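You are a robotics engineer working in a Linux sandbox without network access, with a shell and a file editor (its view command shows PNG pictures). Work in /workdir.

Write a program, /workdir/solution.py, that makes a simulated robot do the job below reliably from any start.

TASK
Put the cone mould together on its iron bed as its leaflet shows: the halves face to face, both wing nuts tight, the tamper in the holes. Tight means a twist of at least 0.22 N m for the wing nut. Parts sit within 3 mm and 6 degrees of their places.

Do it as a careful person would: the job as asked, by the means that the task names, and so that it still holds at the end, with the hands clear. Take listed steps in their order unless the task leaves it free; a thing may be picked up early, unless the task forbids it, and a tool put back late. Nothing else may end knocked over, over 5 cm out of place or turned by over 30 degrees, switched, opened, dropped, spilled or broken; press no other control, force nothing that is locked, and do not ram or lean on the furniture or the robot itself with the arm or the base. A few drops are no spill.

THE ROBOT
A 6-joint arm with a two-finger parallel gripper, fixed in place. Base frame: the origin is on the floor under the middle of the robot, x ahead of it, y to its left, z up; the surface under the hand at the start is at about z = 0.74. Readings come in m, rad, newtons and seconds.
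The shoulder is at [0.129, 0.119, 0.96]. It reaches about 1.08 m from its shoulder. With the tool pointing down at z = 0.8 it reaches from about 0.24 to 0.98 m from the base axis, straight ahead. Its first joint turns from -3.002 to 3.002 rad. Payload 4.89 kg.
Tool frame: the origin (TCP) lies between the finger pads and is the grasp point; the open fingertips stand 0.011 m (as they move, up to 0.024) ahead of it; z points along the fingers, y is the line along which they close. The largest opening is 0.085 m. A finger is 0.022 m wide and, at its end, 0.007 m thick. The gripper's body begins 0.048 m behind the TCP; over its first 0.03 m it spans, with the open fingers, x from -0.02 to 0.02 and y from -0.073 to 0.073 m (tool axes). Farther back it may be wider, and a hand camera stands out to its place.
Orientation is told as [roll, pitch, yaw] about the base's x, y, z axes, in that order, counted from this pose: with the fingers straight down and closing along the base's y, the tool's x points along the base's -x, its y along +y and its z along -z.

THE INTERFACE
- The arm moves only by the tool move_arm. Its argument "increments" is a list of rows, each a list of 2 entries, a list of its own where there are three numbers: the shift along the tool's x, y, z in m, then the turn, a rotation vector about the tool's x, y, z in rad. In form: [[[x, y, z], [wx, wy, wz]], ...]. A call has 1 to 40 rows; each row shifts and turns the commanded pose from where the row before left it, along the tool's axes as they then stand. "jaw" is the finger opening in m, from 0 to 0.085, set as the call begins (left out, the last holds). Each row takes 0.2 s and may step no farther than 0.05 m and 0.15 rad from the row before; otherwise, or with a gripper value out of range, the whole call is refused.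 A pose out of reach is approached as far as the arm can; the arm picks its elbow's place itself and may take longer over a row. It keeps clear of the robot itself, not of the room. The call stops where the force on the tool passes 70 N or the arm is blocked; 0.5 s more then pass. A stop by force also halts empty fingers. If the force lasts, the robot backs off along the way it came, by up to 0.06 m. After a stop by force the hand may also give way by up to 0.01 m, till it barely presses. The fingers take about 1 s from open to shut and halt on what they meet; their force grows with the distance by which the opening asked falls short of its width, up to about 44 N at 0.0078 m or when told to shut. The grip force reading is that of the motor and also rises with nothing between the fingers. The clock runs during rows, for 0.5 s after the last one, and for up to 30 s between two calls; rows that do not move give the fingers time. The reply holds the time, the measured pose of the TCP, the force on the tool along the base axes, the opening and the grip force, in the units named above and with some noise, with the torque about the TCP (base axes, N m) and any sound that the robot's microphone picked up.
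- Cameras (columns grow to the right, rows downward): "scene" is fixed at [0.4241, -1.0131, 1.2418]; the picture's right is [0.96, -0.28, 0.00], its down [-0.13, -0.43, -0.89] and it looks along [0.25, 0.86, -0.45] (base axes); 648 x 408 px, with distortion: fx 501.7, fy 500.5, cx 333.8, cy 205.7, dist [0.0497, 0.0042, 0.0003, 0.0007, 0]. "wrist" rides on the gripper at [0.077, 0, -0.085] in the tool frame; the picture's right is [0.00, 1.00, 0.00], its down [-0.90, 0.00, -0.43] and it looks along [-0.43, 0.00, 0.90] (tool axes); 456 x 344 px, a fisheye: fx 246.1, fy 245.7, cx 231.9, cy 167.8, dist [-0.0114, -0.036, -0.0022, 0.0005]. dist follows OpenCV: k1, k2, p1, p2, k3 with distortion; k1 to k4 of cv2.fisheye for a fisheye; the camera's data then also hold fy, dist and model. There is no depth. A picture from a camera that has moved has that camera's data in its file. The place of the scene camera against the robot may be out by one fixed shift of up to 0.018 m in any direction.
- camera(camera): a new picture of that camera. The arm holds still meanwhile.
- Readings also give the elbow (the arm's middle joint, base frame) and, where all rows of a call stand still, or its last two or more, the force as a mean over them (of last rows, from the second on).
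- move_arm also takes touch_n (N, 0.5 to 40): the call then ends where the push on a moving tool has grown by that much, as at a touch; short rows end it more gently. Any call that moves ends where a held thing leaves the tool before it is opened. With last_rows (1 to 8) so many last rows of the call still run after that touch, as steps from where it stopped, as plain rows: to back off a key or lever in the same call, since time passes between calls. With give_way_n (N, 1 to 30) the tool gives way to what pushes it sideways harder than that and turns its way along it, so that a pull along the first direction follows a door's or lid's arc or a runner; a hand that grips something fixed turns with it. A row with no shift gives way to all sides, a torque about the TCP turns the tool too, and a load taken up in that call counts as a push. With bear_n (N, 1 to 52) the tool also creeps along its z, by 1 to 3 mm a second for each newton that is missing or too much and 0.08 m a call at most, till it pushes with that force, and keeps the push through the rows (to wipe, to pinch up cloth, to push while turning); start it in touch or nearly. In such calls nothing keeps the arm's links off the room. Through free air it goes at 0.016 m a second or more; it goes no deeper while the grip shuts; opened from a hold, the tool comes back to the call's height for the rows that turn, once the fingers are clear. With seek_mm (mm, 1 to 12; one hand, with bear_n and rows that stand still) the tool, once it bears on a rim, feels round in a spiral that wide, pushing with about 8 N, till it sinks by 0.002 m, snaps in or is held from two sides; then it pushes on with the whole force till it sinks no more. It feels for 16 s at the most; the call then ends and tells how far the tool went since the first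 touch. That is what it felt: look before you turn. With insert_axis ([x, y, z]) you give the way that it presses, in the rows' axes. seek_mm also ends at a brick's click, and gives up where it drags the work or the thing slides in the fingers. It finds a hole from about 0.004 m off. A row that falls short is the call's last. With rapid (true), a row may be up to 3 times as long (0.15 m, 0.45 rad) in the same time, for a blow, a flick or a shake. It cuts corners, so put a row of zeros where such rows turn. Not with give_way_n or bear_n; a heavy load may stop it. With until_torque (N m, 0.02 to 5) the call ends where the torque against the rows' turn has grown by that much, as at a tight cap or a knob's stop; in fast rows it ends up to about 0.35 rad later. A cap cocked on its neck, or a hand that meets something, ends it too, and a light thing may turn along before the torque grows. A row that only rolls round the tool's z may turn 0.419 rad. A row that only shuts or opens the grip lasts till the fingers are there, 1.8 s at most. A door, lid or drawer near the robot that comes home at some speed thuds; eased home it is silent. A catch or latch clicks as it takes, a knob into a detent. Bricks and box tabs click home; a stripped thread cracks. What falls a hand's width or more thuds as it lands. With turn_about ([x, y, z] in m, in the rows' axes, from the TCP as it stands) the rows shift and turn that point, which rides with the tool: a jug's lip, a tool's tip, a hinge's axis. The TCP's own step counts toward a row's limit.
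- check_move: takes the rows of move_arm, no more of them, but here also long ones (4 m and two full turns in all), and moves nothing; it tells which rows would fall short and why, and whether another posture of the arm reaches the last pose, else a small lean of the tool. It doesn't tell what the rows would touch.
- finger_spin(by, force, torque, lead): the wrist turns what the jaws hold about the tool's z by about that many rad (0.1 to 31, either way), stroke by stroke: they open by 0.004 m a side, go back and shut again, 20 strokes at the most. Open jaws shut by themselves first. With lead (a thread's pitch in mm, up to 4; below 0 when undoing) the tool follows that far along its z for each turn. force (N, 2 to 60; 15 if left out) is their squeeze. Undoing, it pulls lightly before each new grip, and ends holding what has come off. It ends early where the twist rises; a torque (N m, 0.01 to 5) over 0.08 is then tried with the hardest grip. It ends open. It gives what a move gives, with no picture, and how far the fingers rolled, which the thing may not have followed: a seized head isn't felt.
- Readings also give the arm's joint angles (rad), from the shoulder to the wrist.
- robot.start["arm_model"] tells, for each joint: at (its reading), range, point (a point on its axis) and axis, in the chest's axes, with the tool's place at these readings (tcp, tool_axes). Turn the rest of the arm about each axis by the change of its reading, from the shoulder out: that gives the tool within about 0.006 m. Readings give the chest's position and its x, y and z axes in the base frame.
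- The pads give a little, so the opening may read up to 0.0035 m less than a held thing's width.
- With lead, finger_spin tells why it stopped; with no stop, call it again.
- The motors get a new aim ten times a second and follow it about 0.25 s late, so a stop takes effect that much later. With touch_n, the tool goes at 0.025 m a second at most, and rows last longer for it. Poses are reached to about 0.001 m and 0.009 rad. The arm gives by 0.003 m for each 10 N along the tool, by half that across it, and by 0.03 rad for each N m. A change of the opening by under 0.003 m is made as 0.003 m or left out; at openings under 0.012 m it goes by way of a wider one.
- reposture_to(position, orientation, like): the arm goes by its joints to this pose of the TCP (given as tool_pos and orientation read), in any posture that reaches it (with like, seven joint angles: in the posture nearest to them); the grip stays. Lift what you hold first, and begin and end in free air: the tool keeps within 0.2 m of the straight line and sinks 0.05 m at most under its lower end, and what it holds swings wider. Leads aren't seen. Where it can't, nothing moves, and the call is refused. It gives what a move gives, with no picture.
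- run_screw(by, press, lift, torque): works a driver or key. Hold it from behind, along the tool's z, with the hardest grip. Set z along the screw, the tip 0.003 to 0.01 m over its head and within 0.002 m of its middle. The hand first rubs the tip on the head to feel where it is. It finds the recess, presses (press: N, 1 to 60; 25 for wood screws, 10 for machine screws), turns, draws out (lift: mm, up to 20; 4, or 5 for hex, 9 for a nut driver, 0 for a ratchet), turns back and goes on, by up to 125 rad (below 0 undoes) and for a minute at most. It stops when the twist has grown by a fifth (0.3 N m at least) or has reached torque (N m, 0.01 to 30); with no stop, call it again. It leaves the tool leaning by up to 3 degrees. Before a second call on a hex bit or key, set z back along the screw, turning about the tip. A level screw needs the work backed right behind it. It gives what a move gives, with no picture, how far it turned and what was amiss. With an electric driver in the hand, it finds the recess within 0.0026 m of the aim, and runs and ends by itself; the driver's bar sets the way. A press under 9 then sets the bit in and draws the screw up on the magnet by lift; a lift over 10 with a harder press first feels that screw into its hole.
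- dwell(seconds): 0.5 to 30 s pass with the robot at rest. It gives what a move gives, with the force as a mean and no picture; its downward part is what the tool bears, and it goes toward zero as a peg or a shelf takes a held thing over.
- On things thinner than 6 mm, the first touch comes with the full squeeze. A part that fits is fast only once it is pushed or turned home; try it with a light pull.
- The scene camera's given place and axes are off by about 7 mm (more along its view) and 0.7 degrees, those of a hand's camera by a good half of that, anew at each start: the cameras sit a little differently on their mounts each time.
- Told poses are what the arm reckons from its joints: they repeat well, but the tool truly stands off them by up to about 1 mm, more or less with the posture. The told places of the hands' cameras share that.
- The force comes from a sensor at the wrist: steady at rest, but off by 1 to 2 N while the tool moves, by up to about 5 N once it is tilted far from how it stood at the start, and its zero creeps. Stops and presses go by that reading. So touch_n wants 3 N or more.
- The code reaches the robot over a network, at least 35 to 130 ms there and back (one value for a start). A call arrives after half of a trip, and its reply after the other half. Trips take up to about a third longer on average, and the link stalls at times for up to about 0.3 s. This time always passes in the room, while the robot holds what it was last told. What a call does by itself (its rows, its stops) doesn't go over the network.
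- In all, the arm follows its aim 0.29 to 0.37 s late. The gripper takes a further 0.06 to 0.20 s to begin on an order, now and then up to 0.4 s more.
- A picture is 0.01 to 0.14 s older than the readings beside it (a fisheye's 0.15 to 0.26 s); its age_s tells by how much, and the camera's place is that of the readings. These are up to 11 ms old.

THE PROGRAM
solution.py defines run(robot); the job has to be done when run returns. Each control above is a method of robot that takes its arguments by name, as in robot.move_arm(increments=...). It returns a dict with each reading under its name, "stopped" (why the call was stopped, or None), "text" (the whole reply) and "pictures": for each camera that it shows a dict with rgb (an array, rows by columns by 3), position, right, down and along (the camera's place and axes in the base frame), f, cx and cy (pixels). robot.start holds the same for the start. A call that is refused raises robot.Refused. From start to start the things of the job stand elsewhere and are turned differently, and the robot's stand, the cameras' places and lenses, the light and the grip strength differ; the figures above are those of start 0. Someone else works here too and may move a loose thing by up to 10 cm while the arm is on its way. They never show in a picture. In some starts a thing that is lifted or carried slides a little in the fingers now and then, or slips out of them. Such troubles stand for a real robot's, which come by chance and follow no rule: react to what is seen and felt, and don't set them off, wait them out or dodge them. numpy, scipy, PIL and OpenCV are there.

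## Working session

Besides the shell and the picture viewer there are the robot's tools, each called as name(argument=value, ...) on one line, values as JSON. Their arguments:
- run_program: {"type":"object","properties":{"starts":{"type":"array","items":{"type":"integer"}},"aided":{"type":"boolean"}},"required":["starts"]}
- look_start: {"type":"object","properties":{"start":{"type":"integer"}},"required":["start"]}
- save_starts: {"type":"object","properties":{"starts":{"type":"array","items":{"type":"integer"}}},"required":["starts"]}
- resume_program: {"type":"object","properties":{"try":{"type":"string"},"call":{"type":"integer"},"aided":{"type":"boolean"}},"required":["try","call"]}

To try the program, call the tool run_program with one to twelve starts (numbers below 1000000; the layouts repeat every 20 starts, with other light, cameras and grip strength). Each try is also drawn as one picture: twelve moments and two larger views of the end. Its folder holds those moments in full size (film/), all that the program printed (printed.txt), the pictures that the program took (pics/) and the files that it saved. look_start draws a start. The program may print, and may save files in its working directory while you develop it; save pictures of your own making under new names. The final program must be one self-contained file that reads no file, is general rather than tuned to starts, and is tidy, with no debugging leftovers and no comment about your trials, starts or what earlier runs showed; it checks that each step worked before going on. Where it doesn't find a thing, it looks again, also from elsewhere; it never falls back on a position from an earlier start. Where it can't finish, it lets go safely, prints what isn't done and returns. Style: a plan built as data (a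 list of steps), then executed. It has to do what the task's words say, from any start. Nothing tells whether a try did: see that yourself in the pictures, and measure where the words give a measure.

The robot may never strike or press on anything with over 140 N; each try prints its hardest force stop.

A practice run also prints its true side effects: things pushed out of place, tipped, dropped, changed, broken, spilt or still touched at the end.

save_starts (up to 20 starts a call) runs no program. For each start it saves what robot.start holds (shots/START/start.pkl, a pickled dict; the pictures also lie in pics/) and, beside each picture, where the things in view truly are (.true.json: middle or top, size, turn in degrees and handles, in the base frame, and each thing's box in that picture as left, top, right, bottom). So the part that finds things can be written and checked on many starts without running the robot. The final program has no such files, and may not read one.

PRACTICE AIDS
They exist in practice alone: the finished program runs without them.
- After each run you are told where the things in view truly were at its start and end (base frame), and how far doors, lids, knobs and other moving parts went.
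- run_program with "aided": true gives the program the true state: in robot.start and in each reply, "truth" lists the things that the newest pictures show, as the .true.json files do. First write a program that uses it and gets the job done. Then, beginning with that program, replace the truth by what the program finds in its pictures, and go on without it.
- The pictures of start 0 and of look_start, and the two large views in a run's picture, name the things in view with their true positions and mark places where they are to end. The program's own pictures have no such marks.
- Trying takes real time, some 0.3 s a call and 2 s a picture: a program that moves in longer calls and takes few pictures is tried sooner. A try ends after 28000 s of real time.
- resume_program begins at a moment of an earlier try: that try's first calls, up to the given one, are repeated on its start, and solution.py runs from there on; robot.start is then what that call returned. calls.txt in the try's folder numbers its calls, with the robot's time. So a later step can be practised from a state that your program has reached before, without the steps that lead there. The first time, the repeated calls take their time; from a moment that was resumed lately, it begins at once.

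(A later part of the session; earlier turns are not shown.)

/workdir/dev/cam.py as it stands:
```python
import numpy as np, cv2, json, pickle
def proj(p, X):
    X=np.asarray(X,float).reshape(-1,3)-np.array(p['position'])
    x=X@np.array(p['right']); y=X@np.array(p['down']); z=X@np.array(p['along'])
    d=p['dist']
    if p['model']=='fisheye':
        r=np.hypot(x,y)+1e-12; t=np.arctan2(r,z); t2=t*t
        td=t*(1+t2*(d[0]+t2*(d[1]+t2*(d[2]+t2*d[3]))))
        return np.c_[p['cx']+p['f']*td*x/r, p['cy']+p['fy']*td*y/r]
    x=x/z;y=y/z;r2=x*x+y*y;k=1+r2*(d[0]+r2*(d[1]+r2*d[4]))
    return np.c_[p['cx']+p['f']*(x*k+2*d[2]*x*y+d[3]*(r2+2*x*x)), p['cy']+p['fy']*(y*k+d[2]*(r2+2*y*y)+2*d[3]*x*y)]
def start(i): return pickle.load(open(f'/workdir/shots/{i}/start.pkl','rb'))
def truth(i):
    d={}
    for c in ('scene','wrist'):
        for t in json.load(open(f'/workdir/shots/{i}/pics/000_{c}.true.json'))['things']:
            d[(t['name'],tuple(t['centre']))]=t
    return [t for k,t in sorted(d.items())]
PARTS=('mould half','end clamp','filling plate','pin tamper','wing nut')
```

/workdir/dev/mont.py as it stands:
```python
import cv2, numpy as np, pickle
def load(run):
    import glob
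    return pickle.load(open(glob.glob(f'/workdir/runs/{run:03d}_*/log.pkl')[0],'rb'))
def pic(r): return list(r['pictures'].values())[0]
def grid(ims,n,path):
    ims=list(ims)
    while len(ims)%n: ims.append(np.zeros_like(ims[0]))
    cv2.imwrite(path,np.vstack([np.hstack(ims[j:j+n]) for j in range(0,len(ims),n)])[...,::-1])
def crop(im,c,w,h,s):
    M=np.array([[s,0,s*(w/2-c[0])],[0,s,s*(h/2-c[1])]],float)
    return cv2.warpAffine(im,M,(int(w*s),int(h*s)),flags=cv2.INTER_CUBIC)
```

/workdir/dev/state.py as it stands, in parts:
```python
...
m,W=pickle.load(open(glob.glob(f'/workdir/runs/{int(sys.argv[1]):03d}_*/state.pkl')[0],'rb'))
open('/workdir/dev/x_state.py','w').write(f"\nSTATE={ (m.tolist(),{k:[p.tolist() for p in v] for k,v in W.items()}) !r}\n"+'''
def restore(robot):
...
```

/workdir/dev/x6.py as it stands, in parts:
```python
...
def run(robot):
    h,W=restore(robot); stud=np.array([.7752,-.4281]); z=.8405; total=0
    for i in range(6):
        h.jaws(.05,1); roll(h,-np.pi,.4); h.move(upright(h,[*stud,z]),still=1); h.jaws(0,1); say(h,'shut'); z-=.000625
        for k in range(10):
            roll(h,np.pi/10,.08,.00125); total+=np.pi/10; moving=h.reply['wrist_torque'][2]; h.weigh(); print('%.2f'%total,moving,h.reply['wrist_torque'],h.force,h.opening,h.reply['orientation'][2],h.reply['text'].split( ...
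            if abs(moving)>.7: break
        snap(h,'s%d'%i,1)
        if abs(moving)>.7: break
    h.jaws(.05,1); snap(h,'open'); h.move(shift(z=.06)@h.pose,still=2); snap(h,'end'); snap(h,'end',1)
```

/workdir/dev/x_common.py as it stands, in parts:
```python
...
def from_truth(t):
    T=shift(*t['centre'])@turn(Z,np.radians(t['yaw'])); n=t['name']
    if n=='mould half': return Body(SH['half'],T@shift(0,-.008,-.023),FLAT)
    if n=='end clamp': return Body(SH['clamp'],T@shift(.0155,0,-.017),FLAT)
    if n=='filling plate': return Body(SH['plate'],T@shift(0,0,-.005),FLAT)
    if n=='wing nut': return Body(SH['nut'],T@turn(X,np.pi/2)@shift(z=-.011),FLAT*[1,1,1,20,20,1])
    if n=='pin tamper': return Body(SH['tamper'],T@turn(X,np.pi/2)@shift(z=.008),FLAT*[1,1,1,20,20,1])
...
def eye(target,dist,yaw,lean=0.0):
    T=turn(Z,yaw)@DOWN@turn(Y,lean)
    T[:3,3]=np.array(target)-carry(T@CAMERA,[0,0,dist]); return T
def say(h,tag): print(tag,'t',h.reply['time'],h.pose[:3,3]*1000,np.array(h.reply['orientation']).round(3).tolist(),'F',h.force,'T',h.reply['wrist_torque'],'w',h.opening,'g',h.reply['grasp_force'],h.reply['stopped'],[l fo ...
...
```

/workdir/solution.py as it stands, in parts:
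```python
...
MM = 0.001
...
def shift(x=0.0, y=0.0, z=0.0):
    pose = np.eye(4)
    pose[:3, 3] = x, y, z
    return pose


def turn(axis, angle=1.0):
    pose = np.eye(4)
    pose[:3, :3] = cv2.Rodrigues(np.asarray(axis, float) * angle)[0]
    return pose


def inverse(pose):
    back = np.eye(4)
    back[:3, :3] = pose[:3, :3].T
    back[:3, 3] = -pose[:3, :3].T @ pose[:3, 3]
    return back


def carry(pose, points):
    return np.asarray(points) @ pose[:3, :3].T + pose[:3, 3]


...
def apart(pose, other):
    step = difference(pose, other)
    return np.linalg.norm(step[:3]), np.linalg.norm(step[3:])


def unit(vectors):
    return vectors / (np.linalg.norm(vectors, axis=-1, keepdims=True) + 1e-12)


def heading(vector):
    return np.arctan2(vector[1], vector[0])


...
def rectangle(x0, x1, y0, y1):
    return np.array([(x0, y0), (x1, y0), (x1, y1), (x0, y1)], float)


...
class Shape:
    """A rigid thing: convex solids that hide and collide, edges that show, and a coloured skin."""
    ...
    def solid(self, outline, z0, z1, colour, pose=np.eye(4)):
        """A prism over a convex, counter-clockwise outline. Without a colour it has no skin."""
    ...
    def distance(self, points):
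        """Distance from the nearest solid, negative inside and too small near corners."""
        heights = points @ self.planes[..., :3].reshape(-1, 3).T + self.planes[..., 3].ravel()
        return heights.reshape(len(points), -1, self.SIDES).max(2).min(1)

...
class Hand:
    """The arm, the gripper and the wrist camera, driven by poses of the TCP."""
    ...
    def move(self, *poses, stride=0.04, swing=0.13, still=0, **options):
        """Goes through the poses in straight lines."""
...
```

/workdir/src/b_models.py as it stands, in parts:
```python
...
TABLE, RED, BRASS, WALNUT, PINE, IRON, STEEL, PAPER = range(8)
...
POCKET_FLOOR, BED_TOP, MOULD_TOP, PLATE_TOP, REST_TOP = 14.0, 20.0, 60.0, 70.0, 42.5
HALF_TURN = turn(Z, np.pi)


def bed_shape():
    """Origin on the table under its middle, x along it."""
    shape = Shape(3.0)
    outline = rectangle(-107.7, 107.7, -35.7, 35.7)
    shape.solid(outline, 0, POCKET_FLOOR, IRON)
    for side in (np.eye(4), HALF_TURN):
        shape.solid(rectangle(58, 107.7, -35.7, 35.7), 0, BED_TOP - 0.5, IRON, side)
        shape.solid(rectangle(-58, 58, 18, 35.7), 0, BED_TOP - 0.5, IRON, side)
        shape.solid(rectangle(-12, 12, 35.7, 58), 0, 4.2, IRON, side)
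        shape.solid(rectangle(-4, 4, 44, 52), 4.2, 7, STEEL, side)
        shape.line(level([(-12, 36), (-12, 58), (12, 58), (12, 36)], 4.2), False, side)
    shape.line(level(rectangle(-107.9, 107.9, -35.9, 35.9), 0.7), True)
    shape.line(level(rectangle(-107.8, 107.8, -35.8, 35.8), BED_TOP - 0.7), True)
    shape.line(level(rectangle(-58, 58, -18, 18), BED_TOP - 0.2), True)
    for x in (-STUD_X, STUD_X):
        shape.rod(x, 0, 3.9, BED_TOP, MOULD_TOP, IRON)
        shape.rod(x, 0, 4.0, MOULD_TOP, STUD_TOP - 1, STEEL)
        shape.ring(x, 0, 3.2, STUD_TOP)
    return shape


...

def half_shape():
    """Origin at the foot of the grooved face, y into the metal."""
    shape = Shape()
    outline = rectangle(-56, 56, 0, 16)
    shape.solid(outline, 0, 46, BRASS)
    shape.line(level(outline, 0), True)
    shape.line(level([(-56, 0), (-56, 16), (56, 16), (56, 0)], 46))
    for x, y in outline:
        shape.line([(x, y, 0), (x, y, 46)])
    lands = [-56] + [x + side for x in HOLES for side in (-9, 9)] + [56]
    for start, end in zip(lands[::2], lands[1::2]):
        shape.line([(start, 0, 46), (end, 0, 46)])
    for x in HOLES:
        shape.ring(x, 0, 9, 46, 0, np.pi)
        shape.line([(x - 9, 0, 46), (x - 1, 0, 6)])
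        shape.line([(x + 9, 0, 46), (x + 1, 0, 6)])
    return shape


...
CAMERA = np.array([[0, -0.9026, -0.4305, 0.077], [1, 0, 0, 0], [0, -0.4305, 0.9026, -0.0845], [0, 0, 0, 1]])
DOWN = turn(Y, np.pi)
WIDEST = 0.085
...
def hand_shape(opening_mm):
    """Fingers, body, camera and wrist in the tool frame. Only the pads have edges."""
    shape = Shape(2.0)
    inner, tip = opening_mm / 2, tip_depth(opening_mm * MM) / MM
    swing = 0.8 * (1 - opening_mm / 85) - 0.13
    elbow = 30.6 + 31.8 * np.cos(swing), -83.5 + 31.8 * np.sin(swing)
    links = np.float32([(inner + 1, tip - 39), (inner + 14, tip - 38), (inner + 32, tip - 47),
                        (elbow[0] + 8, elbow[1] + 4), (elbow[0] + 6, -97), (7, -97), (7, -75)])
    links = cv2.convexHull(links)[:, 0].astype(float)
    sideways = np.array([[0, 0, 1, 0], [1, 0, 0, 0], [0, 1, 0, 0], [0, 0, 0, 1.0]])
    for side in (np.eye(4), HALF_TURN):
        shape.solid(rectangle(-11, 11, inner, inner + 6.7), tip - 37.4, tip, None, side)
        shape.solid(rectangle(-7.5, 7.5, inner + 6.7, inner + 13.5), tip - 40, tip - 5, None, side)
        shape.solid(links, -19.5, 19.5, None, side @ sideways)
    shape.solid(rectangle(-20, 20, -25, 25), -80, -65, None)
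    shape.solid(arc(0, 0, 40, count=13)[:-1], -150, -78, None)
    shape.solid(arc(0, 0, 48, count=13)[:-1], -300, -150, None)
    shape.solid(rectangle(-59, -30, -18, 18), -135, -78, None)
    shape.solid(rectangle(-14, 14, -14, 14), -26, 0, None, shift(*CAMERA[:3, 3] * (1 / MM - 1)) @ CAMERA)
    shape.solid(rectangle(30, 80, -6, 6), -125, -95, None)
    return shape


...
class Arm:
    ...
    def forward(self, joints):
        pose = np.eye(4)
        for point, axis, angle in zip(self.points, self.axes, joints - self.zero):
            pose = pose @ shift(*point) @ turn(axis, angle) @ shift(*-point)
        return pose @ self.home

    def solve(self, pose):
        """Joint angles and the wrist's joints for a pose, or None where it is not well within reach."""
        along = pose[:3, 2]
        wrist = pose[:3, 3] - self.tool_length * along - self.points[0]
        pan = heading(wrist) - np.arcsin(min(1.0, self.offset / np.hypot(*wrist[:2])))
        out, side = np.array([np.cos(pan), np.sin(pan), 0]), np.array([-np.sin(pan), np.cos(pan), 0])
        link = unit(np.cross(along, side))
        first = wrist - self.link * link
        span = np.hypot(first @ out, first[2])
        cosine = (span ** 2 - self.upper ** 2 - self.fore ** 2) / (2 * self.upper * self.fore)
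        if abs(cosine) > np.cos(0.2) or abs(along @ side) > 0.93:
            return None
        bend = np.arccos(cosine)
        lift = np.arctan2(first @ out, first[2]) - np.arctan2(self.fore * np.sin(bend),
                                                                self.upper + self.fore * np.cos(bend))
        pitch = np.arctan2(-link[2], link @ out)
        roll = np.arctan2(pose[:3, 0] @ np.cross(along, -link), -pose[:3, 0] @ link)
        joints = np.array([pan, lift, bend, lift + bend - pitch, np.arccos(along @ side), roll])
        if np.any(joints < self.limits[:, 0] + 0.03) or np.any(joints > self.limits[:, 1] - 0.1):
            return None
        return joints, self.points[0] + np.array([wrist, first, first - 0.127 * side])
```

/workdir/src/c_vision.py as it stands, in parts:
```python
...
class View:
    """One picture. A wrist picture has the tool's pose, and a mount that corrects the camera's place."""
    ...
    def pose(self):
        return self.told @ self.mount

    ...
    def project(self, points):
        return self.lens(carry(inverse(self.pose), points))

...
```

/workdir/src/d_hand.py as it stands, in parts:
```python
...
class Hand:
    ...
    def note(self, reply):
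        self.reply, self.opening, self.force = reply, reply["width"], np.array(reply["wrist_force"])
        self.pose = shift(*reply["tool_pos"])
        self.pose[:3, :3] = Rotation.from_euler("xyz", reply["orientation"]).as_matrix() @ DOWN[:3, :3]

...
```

View /workdir/v/a.png

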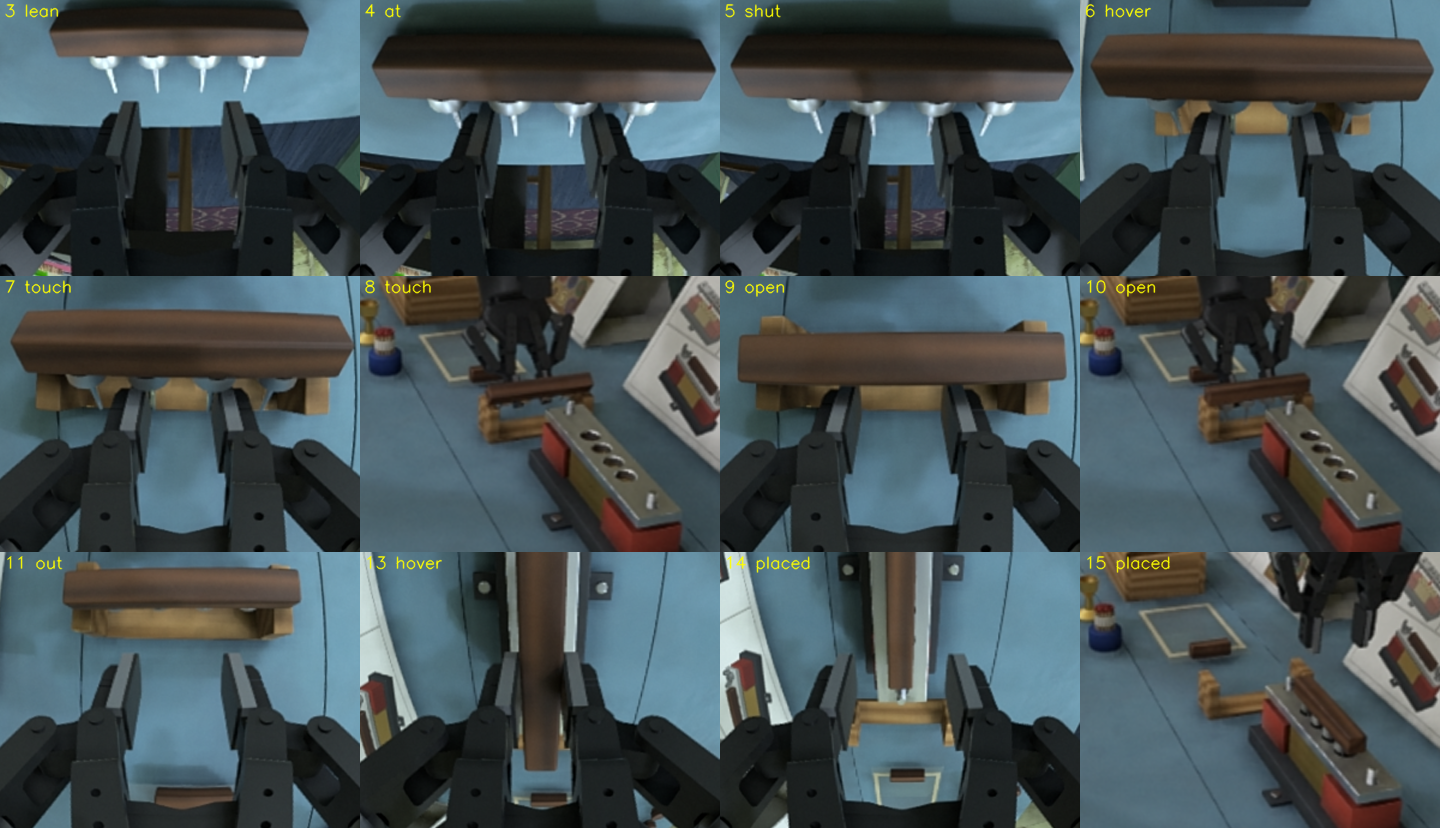

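```bash
cd /workdir; cat > dev/t2.py <<'E'
import sys; sys.path.insert(0,'/workdir/dev')
from mont import *
import cam
ims=[]
for i in range(20):
    s=cam.start(i); p=s['pictures']['scene']; im=cv2.resize(p['rgb'],(389,245),interpolation=cv2.INTER_AREA); cv2.putText(im,str(i),(4,16),0,.6,(255,255,0),2); ims.append(im)
    T=cam.truth(i); L=[(t['name'],t['centre'],t['size'],t['yaw']) for t in T if 'leaflet' in t['name']]
    C=[t for t in T if t['name']=='sliding lid']
    print(i,s['tool_pos'],s['orientation'],p['position'],L,[(c['centre'],c['yaw']) for c in C])
grid(ims,4,'/workdir/v/a.png')
E
python dev/t2.py
```

```text
0 [0.5315, -0.1182, 1.0596] [0.0, 0.0, 0.0] [ 0.4241 -1.0131  1.2418] [] [([0.765, 0.047, 0.75], -90.0)]
1 [0.6283, 0.1309, 1.0327] [0.0, 0.0, 0.0] [-0.8382  0.4046  1.1735] [] []
2 [0.2181, 0.3781, 1.0577] [0.002, -0.002, 0.002] [-0.4435  0.6775  1.1963] [] []
3 [0.3852, 0.3268, 1.0246] [0.0, 0.0, 0.0] [-0.3177  1.0554  1.0783] [] []
4 [0.1794, 0.5386, 1.1039] [0.002, 0.0, 0.0] [-0.2825  1.0672  1.1893] [] []
5 [0.3342, 0.2733, 1.0591] [0.0, 0.0, 0.0] [-0.373   0.6888  1.1544] [] []
6 [0.0071, 0.4481, 1.0914] [0.0, -0.002, 0.0] [-0.4813  0.8735  1.1133] [] []
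7 [0.245, 0.3665, 1.0722] [-0.005, 0.003, -0.002] [ 0.4659 -0.1199  1.2699] [] []
8 [-0.1462, 0.4387, 1.1021] [0.002, 0.0, 0.0] [ 0.5674 -0.1922  1.0988] [] []
9 [0.1371, 0.4777, 1.1152] [0.002, -0.002, 0.0] [ 0.3899 -0.1118  1.196 ] [] []
10 [0.4357, 0.41, 1.0648] [0.0, 0.0, 0.0] [ 0.7793 -0.0994  1.2115] [] []
11 [-0.1926, 0.54, 1.0682] [-0.002, 0.0, 0.0] [-0.4023 -0.0805  1.1194] [] []
12 [0.3814, 0.2519, 1.1201] [0.002, -0.002, 0.0] [ 0.4817 -0.1953  1.1254] [] []
13 [0.0181, 0.5365, 1.0195] [-0.002, 0.0, 0.0] [1.2829 0.3488 1.2144] [] []
14 [0.4248, 0.4125, 1.0768] [0.0, 0.0, 0.0] [-0.3882  0.8812  1.2209] [] []
15 [0.1402, 0.6183, 1.055] [0.0, 0.0, 0.0] [-0.311   0.0722  1.1927] [('mould leaflet', [0.231, 0.99, 0.873], [0.42, 0.193, 0.265], 2.0)] [([-0.097, 0.715, 0.75], 0.0)]
16 [0.583, 0.1236, 1.0627] [0.0, 0.0, 0.0] [-0.3581  0.6881  1.0732] [] []
17 [0.3885, 0.3149, 1.0915] [-0.002, -0.002, 0.0] [ 0.2456 -0.4478  1.1338] [] []
18 [0.2985, 0.3981, 1.017] [0.0, -0.002, 0.002] [ 0.7644 -0.4423  1.2426] [] []
19 [0.3975, 0.1813, 1.0279] [0.0, 0.0, 0.0] [-0.4733  0.5792  1.1773] [] []
```

View /workdir/v/a.png

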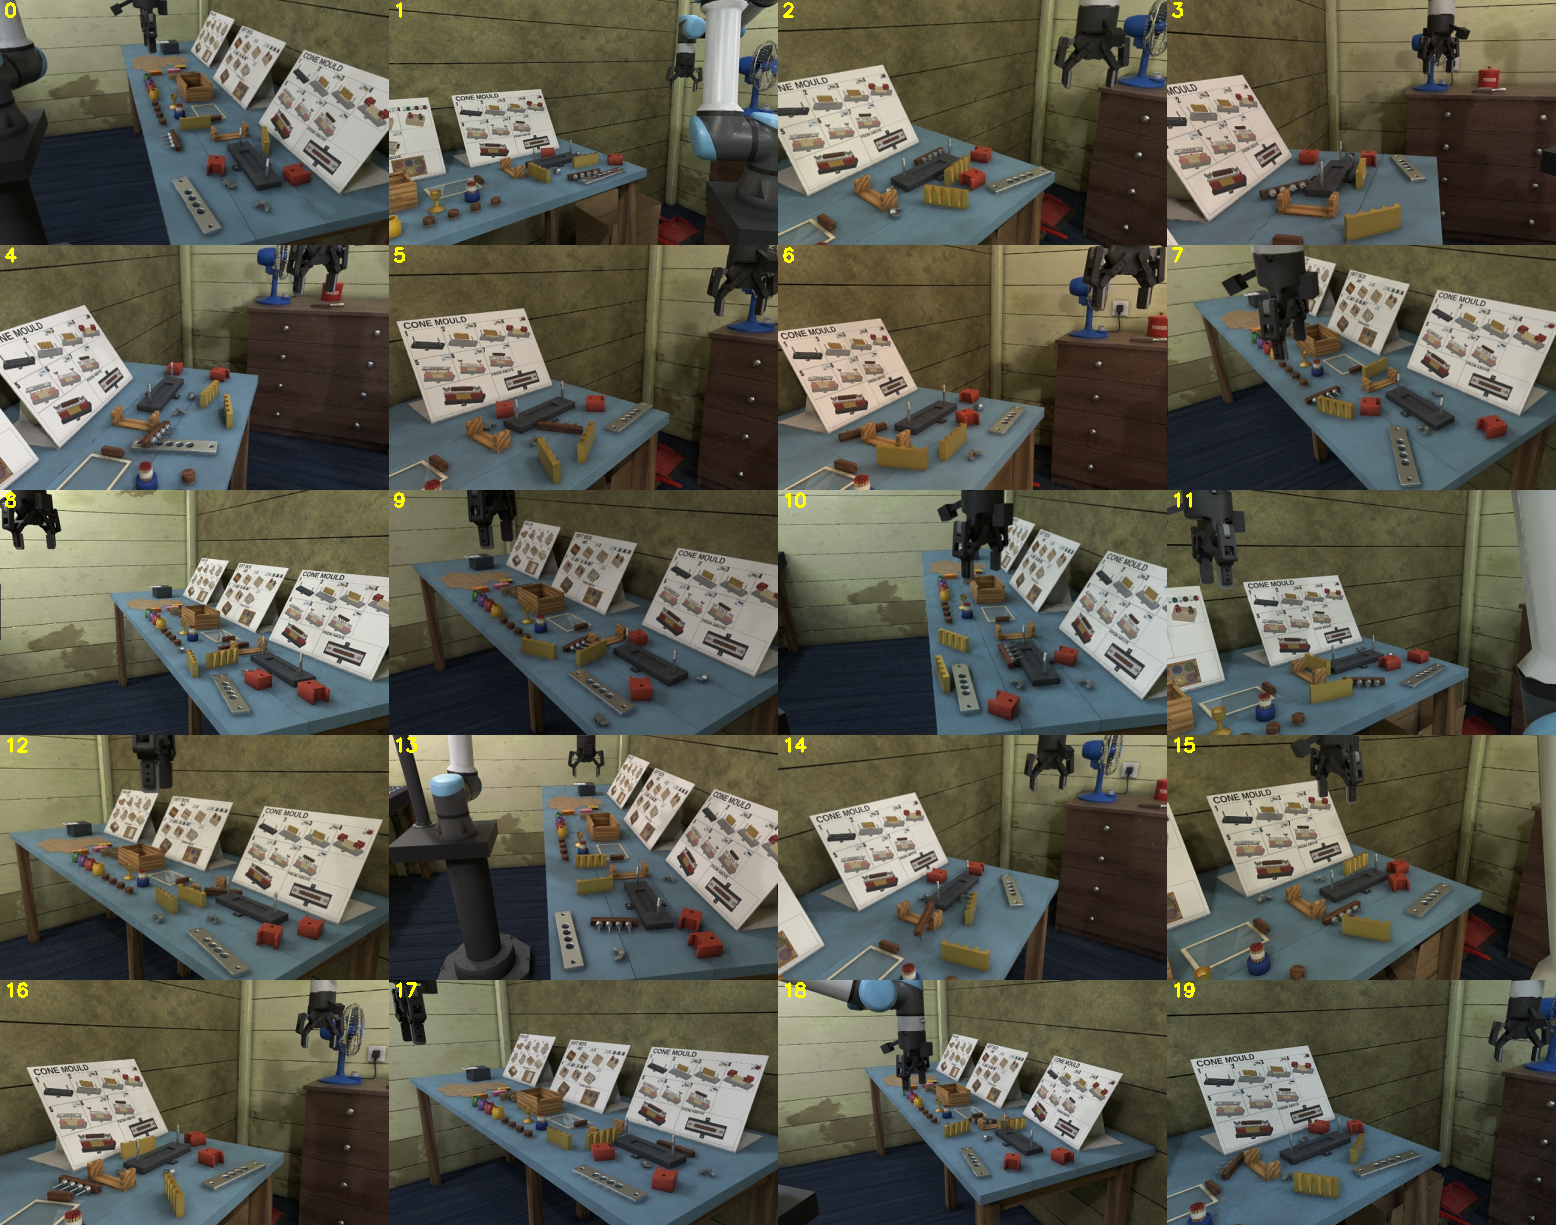

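```bash
cd /workdir; cat > dev/lib.py <<'E'
import sys,glob,os; sys.path.insert(0,'/workdir/dev')
os.environ['OPENBLAS_NUM_THREADS']='1'
from mont import *
import cam
exec(''.join(open(f).read() for f in sorted(glob.glob('/workdir/src/[a-z]_*.py'))))
np.set_printoptions(precision=3,suppress=True,linewidth=170)
def show(T): return f"{(T[:3,3]*1000).round(1)} {np.degrees(Rotation.from_matrix(T[:3,:3]).as_euler('xyz')).round(1)}"
def label(im,t): im=np.ascontiguousarray(im); cv2.putText(im,str(t),(4,16),0,.55,(255,255,0),1,cv2.LINE_AA); return im
E
cat > dev/t2.py <<'E'
from lib import *
import matplotlib; matplotlib.use('Agg'); import matplotlib.pyplot as plt
fig,ax=plt.subplots(4,4,figsize=(16,14))
pics=[cam.start(i)['pictures']['scene'] for i in (0,3,6,8,9)]+[cam.start(i)['pictures']['wrist'] for i in (0,10,15)]
for k,p in enumerate(pics):
    rgb=cv2.GaussianBlur(p['rgb'].astype(np.float32),(0,0),.8)[::2,::2].reshape(-1,3); L=np.log(rgb+8)
    u,v,l=L[:,0]-L[:,1],L[:,2]-L[:,1],L[:,1]
    a=ax[k//2,(k%2)*2]; a.scatter(u,v,c=np.clip(rgb/255*1.3,0,1),s=2); a.set_xlim(-.7,1.3); a.set_ylim(-1.3,.8); a.set_facecolor('#dfd'); a.grid()
    a=ax[k//2,(k%2)*2+1]; a.scatter(u-v,l,c=np.clip(rgb/255*1.3,0,1),s=2); a.set_xlim(-1.2,1.7); a.set_facecolor('#dfd'); a.grid()
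plt.tight_layout(); plt.savefig('/workdir/v/a.png',dpi=90)
E
cd dev; python t2.py
```

```text
Traceback (most recent call last):
  File "/workdir/dev/t2.py", line 2, in <module>
    import matplotlib; matplotlib.use('Agg'); import matplotlib.pyplot as plt
    ^^^^^^^^^^^^^^^^^
ModuleNotFoundError: No module named 'matplotlib'
```

View /workdir/v/a.png

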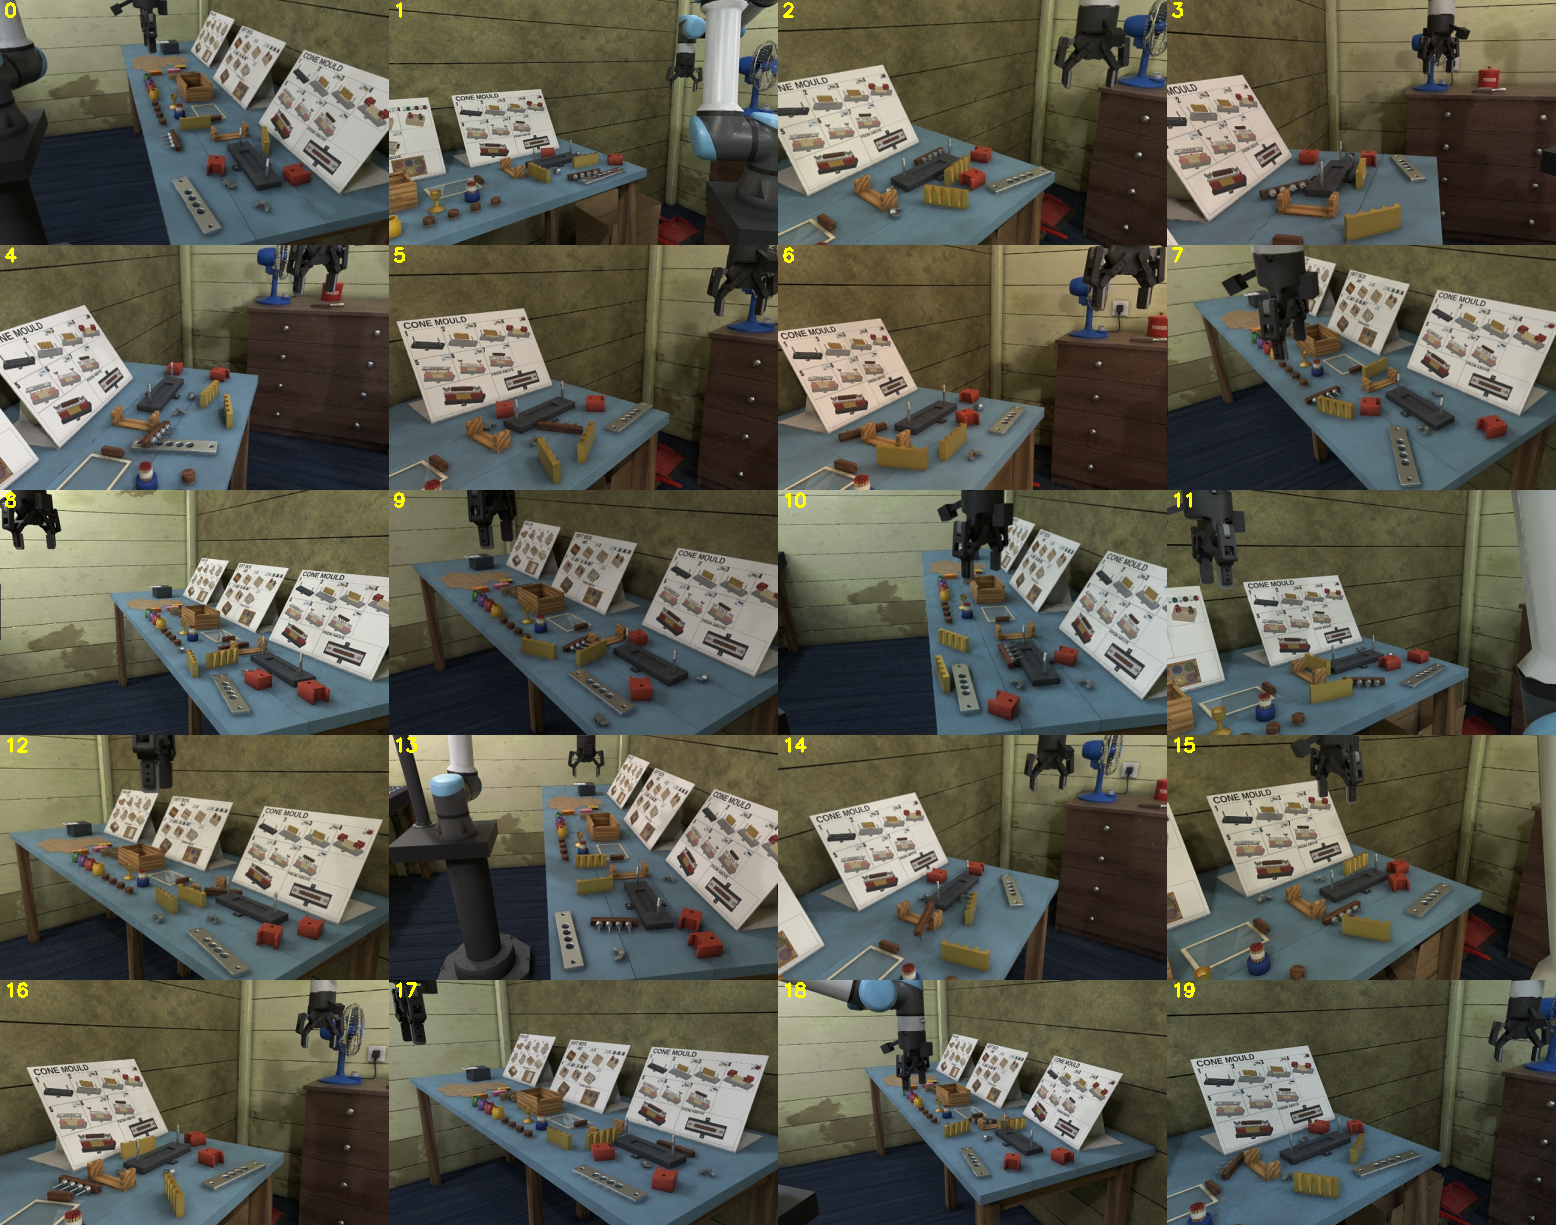

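```bash
cd /workdir; cat > dev/t2.py <<'E'
from lib import *
def scat(x,y,c,xl,yl,t):
    im=np.full((300,330,3),(200,230,200),np.uint8)
    f=lambda x,y:(np.clip((x-xl[0])/(xl[1]-xl[0])*330,0,329).astype(int),np.clip((yl[1]-y)/(yl[1]-yl[0])*300,0,299).astype(int))
    for g in np.arange(-2,6,.5):
        i,j=f(np.array(g),np.array(g)); im[:,i]=255 if g else 0; im[j,:]=255 if g else 0
    i,j=f(x,y); im[j,i]=c; return label(im,t)
pics=[cam.start(i)['pictures']['scene'] for i in (0,3,6,8,9)]+[cam.start(i)['pictures']['wrist'] for i in (0,10,15)]
ims=[]
for k,p in enumerate(pics):
    rgb=cv2.GaussianBlur(p['rgb'].astype(np.float32),(0,0),.8).reshape(-1,3); L=np.log(rgb+8)
    u,v,l=L[:,0]-L[:,1],L[:,2]-L[:,1],L[:,1]; c=np.clip(rgb*1.3,0,255)
    ims+=[scat(u,v,c,(-.7,1.3),(-1.3,.8),k),scat(u-v,l,c,(-1.2,1.7),(2,5.6),k)]
grid(ims,4,'/workdir/v/a.png')
E
cd dev; python t2.py
```

```text
(no output)
```

View /workdir/v/a.png

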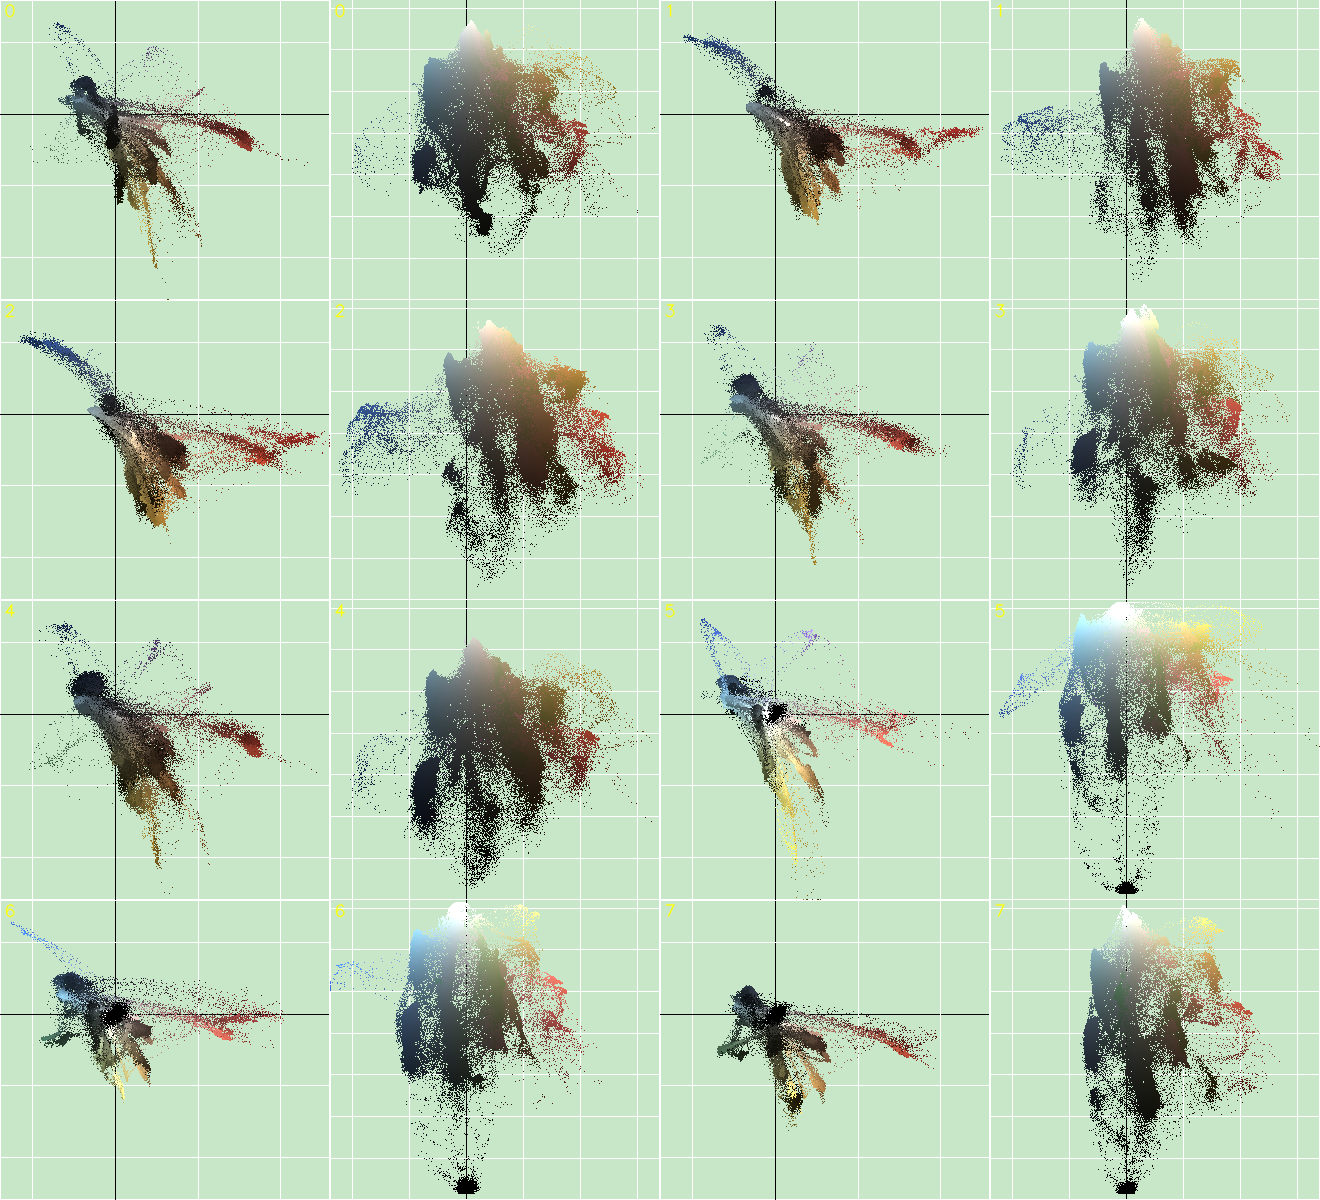

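View /workdir/shots/4/pics/000_scene.png

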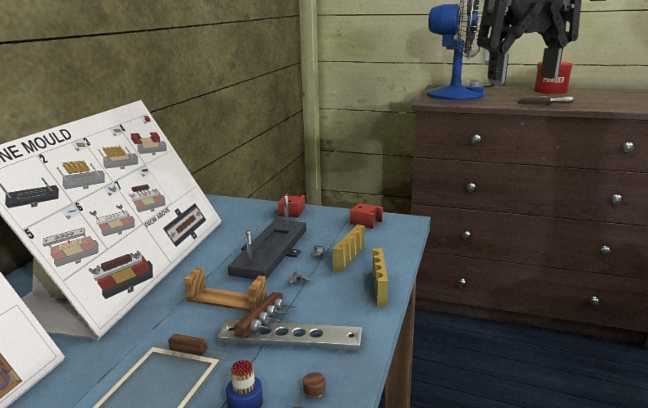

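View /workdir/shots/5/pics/000_scene.png

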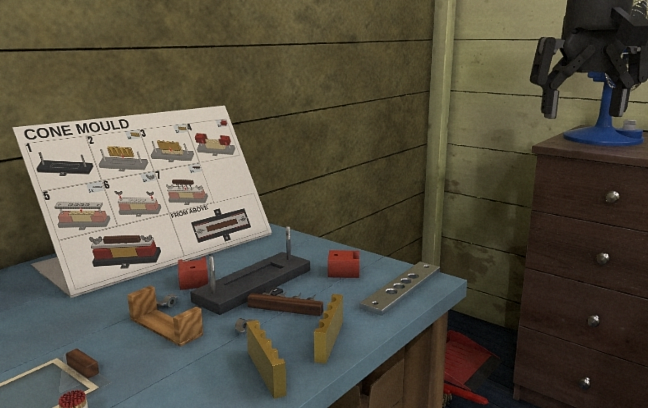

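```bash
cd /workdir; cat > dev/t2.py <<'E'
from lib import *
from scipy.optimize import fsolve
def back(v,px,z):
    c=v.pose[:3,3]+v.pose[:3,2]*1.0
    return fsolve(lambda q:v.project(np.array([[q[0],q[1],z]]))[0]-px,c[:2])
v=View(cam.start(4)['pictures']['scene'])
print('chest',back(v,(415,308),0),back(v,(640,345),0),'table corner',back(v,(430,217),.74),back(v,(212,195),.74),back(v,(382,400),.74),'leaflet',back(v,(100,336),.74),back(v,(221,223),.74),back(v,(143,100),1.005))
v=View(cam.start(5)['pictures']['scene'])
print('leaflet',back(v,(72,296),.74),back(v,(271,234),.74),back(v,(13,127),1.005),back(v,(226,106),1.005),'corner',back(v,(467,280),.74),'wall',back(v,(450,312),0), 'bed',back(v,(250,273),.76))
E
cd dev; python t2.py
```

```text
chest [ 1.17 -0.09] [ 0.593 -0.678] table corner [0.55  0.379] [0.921 0.774] [0.123 0.786] leaflet [0.423 1.074] [0.738 0.805] [0.815 0.919]
leaflet [0.478 1.012] [0.72  0.694] [0.525 1.073] [0.737 0.772] corner [0.46  0.363] wall [ 1.656 -0.041] bed [0.487 0.73 ]
```

```bash
cd /workdir; python - <<'E'
s=open('src/b_models.py').read()
s=s.replace('''HALF_TURN = turn(Z, np.pi)
''','''HALF_TURN = turn(Z, np.pi)
SIDEWAYS = np.array([[0, 0, 1, 0], [1, 0, 0, 0], [0, 1, 0, 0], [0, 0, 0, 1.0]])
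TABLE_Z = 0.74
''')
s=s.replace('''def half_shape():''','''def leaflet_shape():
    """Origin in the middle of its front foot; the board leans back along y."""
    shape = Shape(6.0)
    shape.solid(np.array([(0, 0), (193, 0), (120, 265.0)]), -210, 210, PAPER, SIDEWAYS)
    shape.line([(-210, 0, 1), (210, 0, 1), (210, 120, 265), (-210, 120, 265)], True)
    return shape


def half_shape():''')
old=s[s.index("    sideways = np.array"):s.index("    shape.solid(rectangle(-20, 20, -25, 25)")]
s=s.replace(old,'''    for side in (np.eye(4), HALF_TURN):
        shape.solid(rectangle(-11, 11, inner, inner + 6.7), tip - 37.4, tip, None, side)
        shape.solid(rectangle(-7.5, 7.5, inner + 6.7, inner + 13.5), tip - 40, tip - 5, None, side)
    for side in (np.eye(4), HALF_TURN):
        shape.solid(links, -19.5, 19.5, None, side @ SIDEWAYS)
''')
open('src/b_models.py','w').write(s)
E
cat > src/e_space.py <<'E'


# ------------------------------------------------------------------ keeping clear

FAR = 0.03


class Space:
    """Points that the hand and its load keep away from, besides the table."""

    def __init__(self, arm, points):
        self.arm, self.points = arm, points

    def gap(self, tool, opening, load=None):
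        """The room left round the hand at this pose, up to FAR; below zero if it is out of reach."""
        solved = self.arm.solve(tool)
        if solved is None:
            return -1.0
        hand, local = hand_shape(round(opening / MM)), carry(inverse(tool), self.points)
        near = local[(np.abs(local[:, :2]).max(1) < 0.13) & (local[:, 2] < 0.06)]
        tips, bulk = (carry(tool, np.vstack(corners))[:, 2].min() - TABLE_Z
                      for corners in (hand.corners[:4], hand.corners[4:]))
        gaps = [FAR, tips + 4 * MM, bulk, hand.distance(near).min(initial=FAR), solved[1][:, 2].min() - TABLE_Z - 0.07]
        tall = self.points[self.points[:, 2] > solved[1][:, 2].min() - 0.1]
        gaps.append(np.linalg.norm(tall[:, None] - solved[1], axis=2).min(initial=1) - 0.07)
        if load is not None:
            gaps.append(self.gap_round(load.shape, tool @ load.pose))
        return min(gaps)

    def gap_round(self, shape, pose):
        corners, local = np.vstack(shape.corners), carry(inverse(pose), self.points)
        near = local[np.all((local > corners.min(0) - FAR) & (local < corners.max(0) + FAR), 1)]
        return shape.distance(near).min(initial=FAR)

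    def line(self, start, end):
        """Poses along the straight line, turning the way that the joints can."""
        first, last = self.arm.solve(start, True)[0], self.arm.solve(end, True)[0]
        count = int(max(np.abs(last - first).max() / 0.12, apart(start, end)[0] / 0.03)) + 1
        poses = []
        for share in np.arange(1, count) / count:
            poses.append(self.arm.forward(first + share * (last - first)))
            poses[-1][:3, 3] = start[:3, 3] + share * (end - start)[:3, 3]
        return poses + [end]

    def over(self, pose, height):
        """The pose raised to the height, and drawn in as far as the arm needs."""
        inward = unit((self.arm.points[0] - pose[:3, 3]) * [1, 1, 0])
        for pull in np.arange(0, 0.3, 0.015):
            raised = shift(*pull * inward + Z * max(0.0, height - pose[2, 3])) @ pose
            if self.arm.solve(raised):
                break
        return raised

    def route(self, start, end, opening, load=None, wanted=0.015):
        """The lowest way from start to end that leaves enough room, or else the roomiest."""
        need = min(wanted, self.gap(end, opening, load) - MM)
        best = -np.inf, None
        for rise in (None, 0.0, 0.03, 0.06, 0.1, 0.15, 0.22):
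            stops = [] if rise is None else [self.over(pose, max(start[2, 3], end[2, 3]) + rise) for pose in (start, end)]
            stops = [start, *stops, end]
            poses = [pose for a, b in zip(stops, stops[1:]) if max(apart(a, b)) > 1e-4 for pose in self.line(a, b)]
            spare = min((self.spare(pose, opening, load, need, start, end) for pose in poses), default=0.0)
            if spare >= 0:
                return poses
            best = max(best, (spare, poses), key=lambda option: option[0])
        return best[1] if best[0] > 4 * MM - need else None

    def spare(self, pose, opening, load, need, start, end):
        """Room beyond the need; away from both ends the way also leads over whatever may lie on the table."""
        lowest = carry(pose, np.vstack(hand_shape(round(opening / MM)).corners))[:, 2].min()
        if load is not None:
            lowest = min(lowest, carry(pose @ load.pose, np.vstack(load.shape.corners))[:, 2].min())
        away = min(np.linalg.norm((pose - other)[:2, 3]) for other in (start, end))
        return min(self.gap(pose, opening, load) - min(need, apart(pose, start)[0] / 4),
                   lowest - TABLE_Z - min(0.06, 0.008 + away))

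    def vantage(self, target, distance, azimuth, opening=WIDEST):
        """A pose from which the wrist camera looks at the target, as nearly along the azimuth as can be."""
        options = itertools.product(np.arange(-7, 9) * np.pi / 8, (0, -0.2, 0.2, -0.4, -0.6), (1, 1.2, 1.5, 1.9))
        for swing, lean, longer in sorted(options, key=lambda o: abs(o[0]) + 2 * abs(o[1]) + 2 * o[2]):
            pose = turn(Z, azimuth + swing) @ DOWN @ turn(Y, lean)
            pose[:3, 3] = target - carry(pose @ CAMERA, Z * distance * longer)
            if pose[2, 3] > TABLE_Z + 0.07 and self.gap(pose, opening) > 0.02:
                return pose
        return None
E
python - <<'E'
s=open('/workdir/src/b_models.py').read()
s=s.replace('''    def solve(self, pose):
        """Joint angles and the wrist's joints for a pose, or None where it is not well within reach."""''','''    def solve(self, pose, anyhow=False):
        """Joint angles and the places of the wrist's joints for a pose, or None where it is not well within reach."""''')
s=s.replace('''        if abs(cosine) > np.cos(0.2) or abs(along @ side) > 0.93:
            return None
        bend = np.arccos(cosine)
''','''        bend = np.arccos(np.clip(cosine, -1, 1))
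''')
s=s.replace('''        if np.any(joints < self.limits[:, 0] + 0.03) or np.any(joints > self.limits[:, 1] - 0.1):
            return None
        return joints, self.points[0] + np.array([wrist, first, first - 0.127 * side])''','''        within = np.all((joints > self.limits[:, 0] + 0.15) & (joints < self.limits[:, 1] - 0.15))
        if anyhow or within and abs(along @ side) < 0.93:
            return joints, self.points[0] + np.array([wrist, first, first - 0.127 * side])
        return None''')
open('/workdir/src/b_models.py','w').write(s)
E
cat > dev/build.sh <<'E'
#!/bin/bash
cd /workdir; cat src/[a-e]_*.py "$@" > solution.py
E
cat > dev/x8.py <<'E'
def run(robot):
    h=Hand(robot); out=dict(start=robot.start,views=[],truth=[])
    T=[t for t in robot.start['truth'] if from_truth(t)]; c=np.mean([t['centre'] for t in T],0); c[2]=TABLE_Z
    sp=Space(h.arm,np.zeros((0,3))); az=heading(c-h.arm.points[0]); leaf=None
    def shot(P):
        R=sp.route(h.pose,P,.085); h.move(*R,still=2); say(h,'shot')
        r=robot.camera(camera='wrist'); out['views'].append((r['pictures']['wrist'],h.pose,h.opening)); out['truth'].append(r['truth']); return r['truth']
    for d in (0,.9,-.9):
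        for t in shot(sp.vantage(c,.41,az+d)):
            if t['name']=='mould leaflet': leaf=t
    L=shift(*leaf['centre'][:2],.74)@turn(Z,np.radians(leaf['yaw'])); print(leaf)
    S=leaflet_shape(); sp=Space(h.arm,np.vstack([carry(L@shift(x,-.0965),np.vstack([S.skin,S.points])) for x in (0,-.45)]))
    bed=L@shift(.029,-.248)@turn(Z,np.radians(-2)); out['bed']=bed; az=heading(bed[:3,1])
    for d in (-1.57,-.5,.5,1.57): shot(sp.vantage(bed[:3,3]+[0,0,.02],.25,az+d))
    for x,y,d in ((-.22,0,.8),(-.17,-.14,0),(0,-.15,-.6),(.15,-.1,0)): shot(sp.vantage(carry(bed,[x,y,0]),.25,az+d))
    pickle.dump(out,open('survey.pkl','wb'))
E
dev/build.sh dev/x_common.py dev/x8.py
```

```text
(no output)
```

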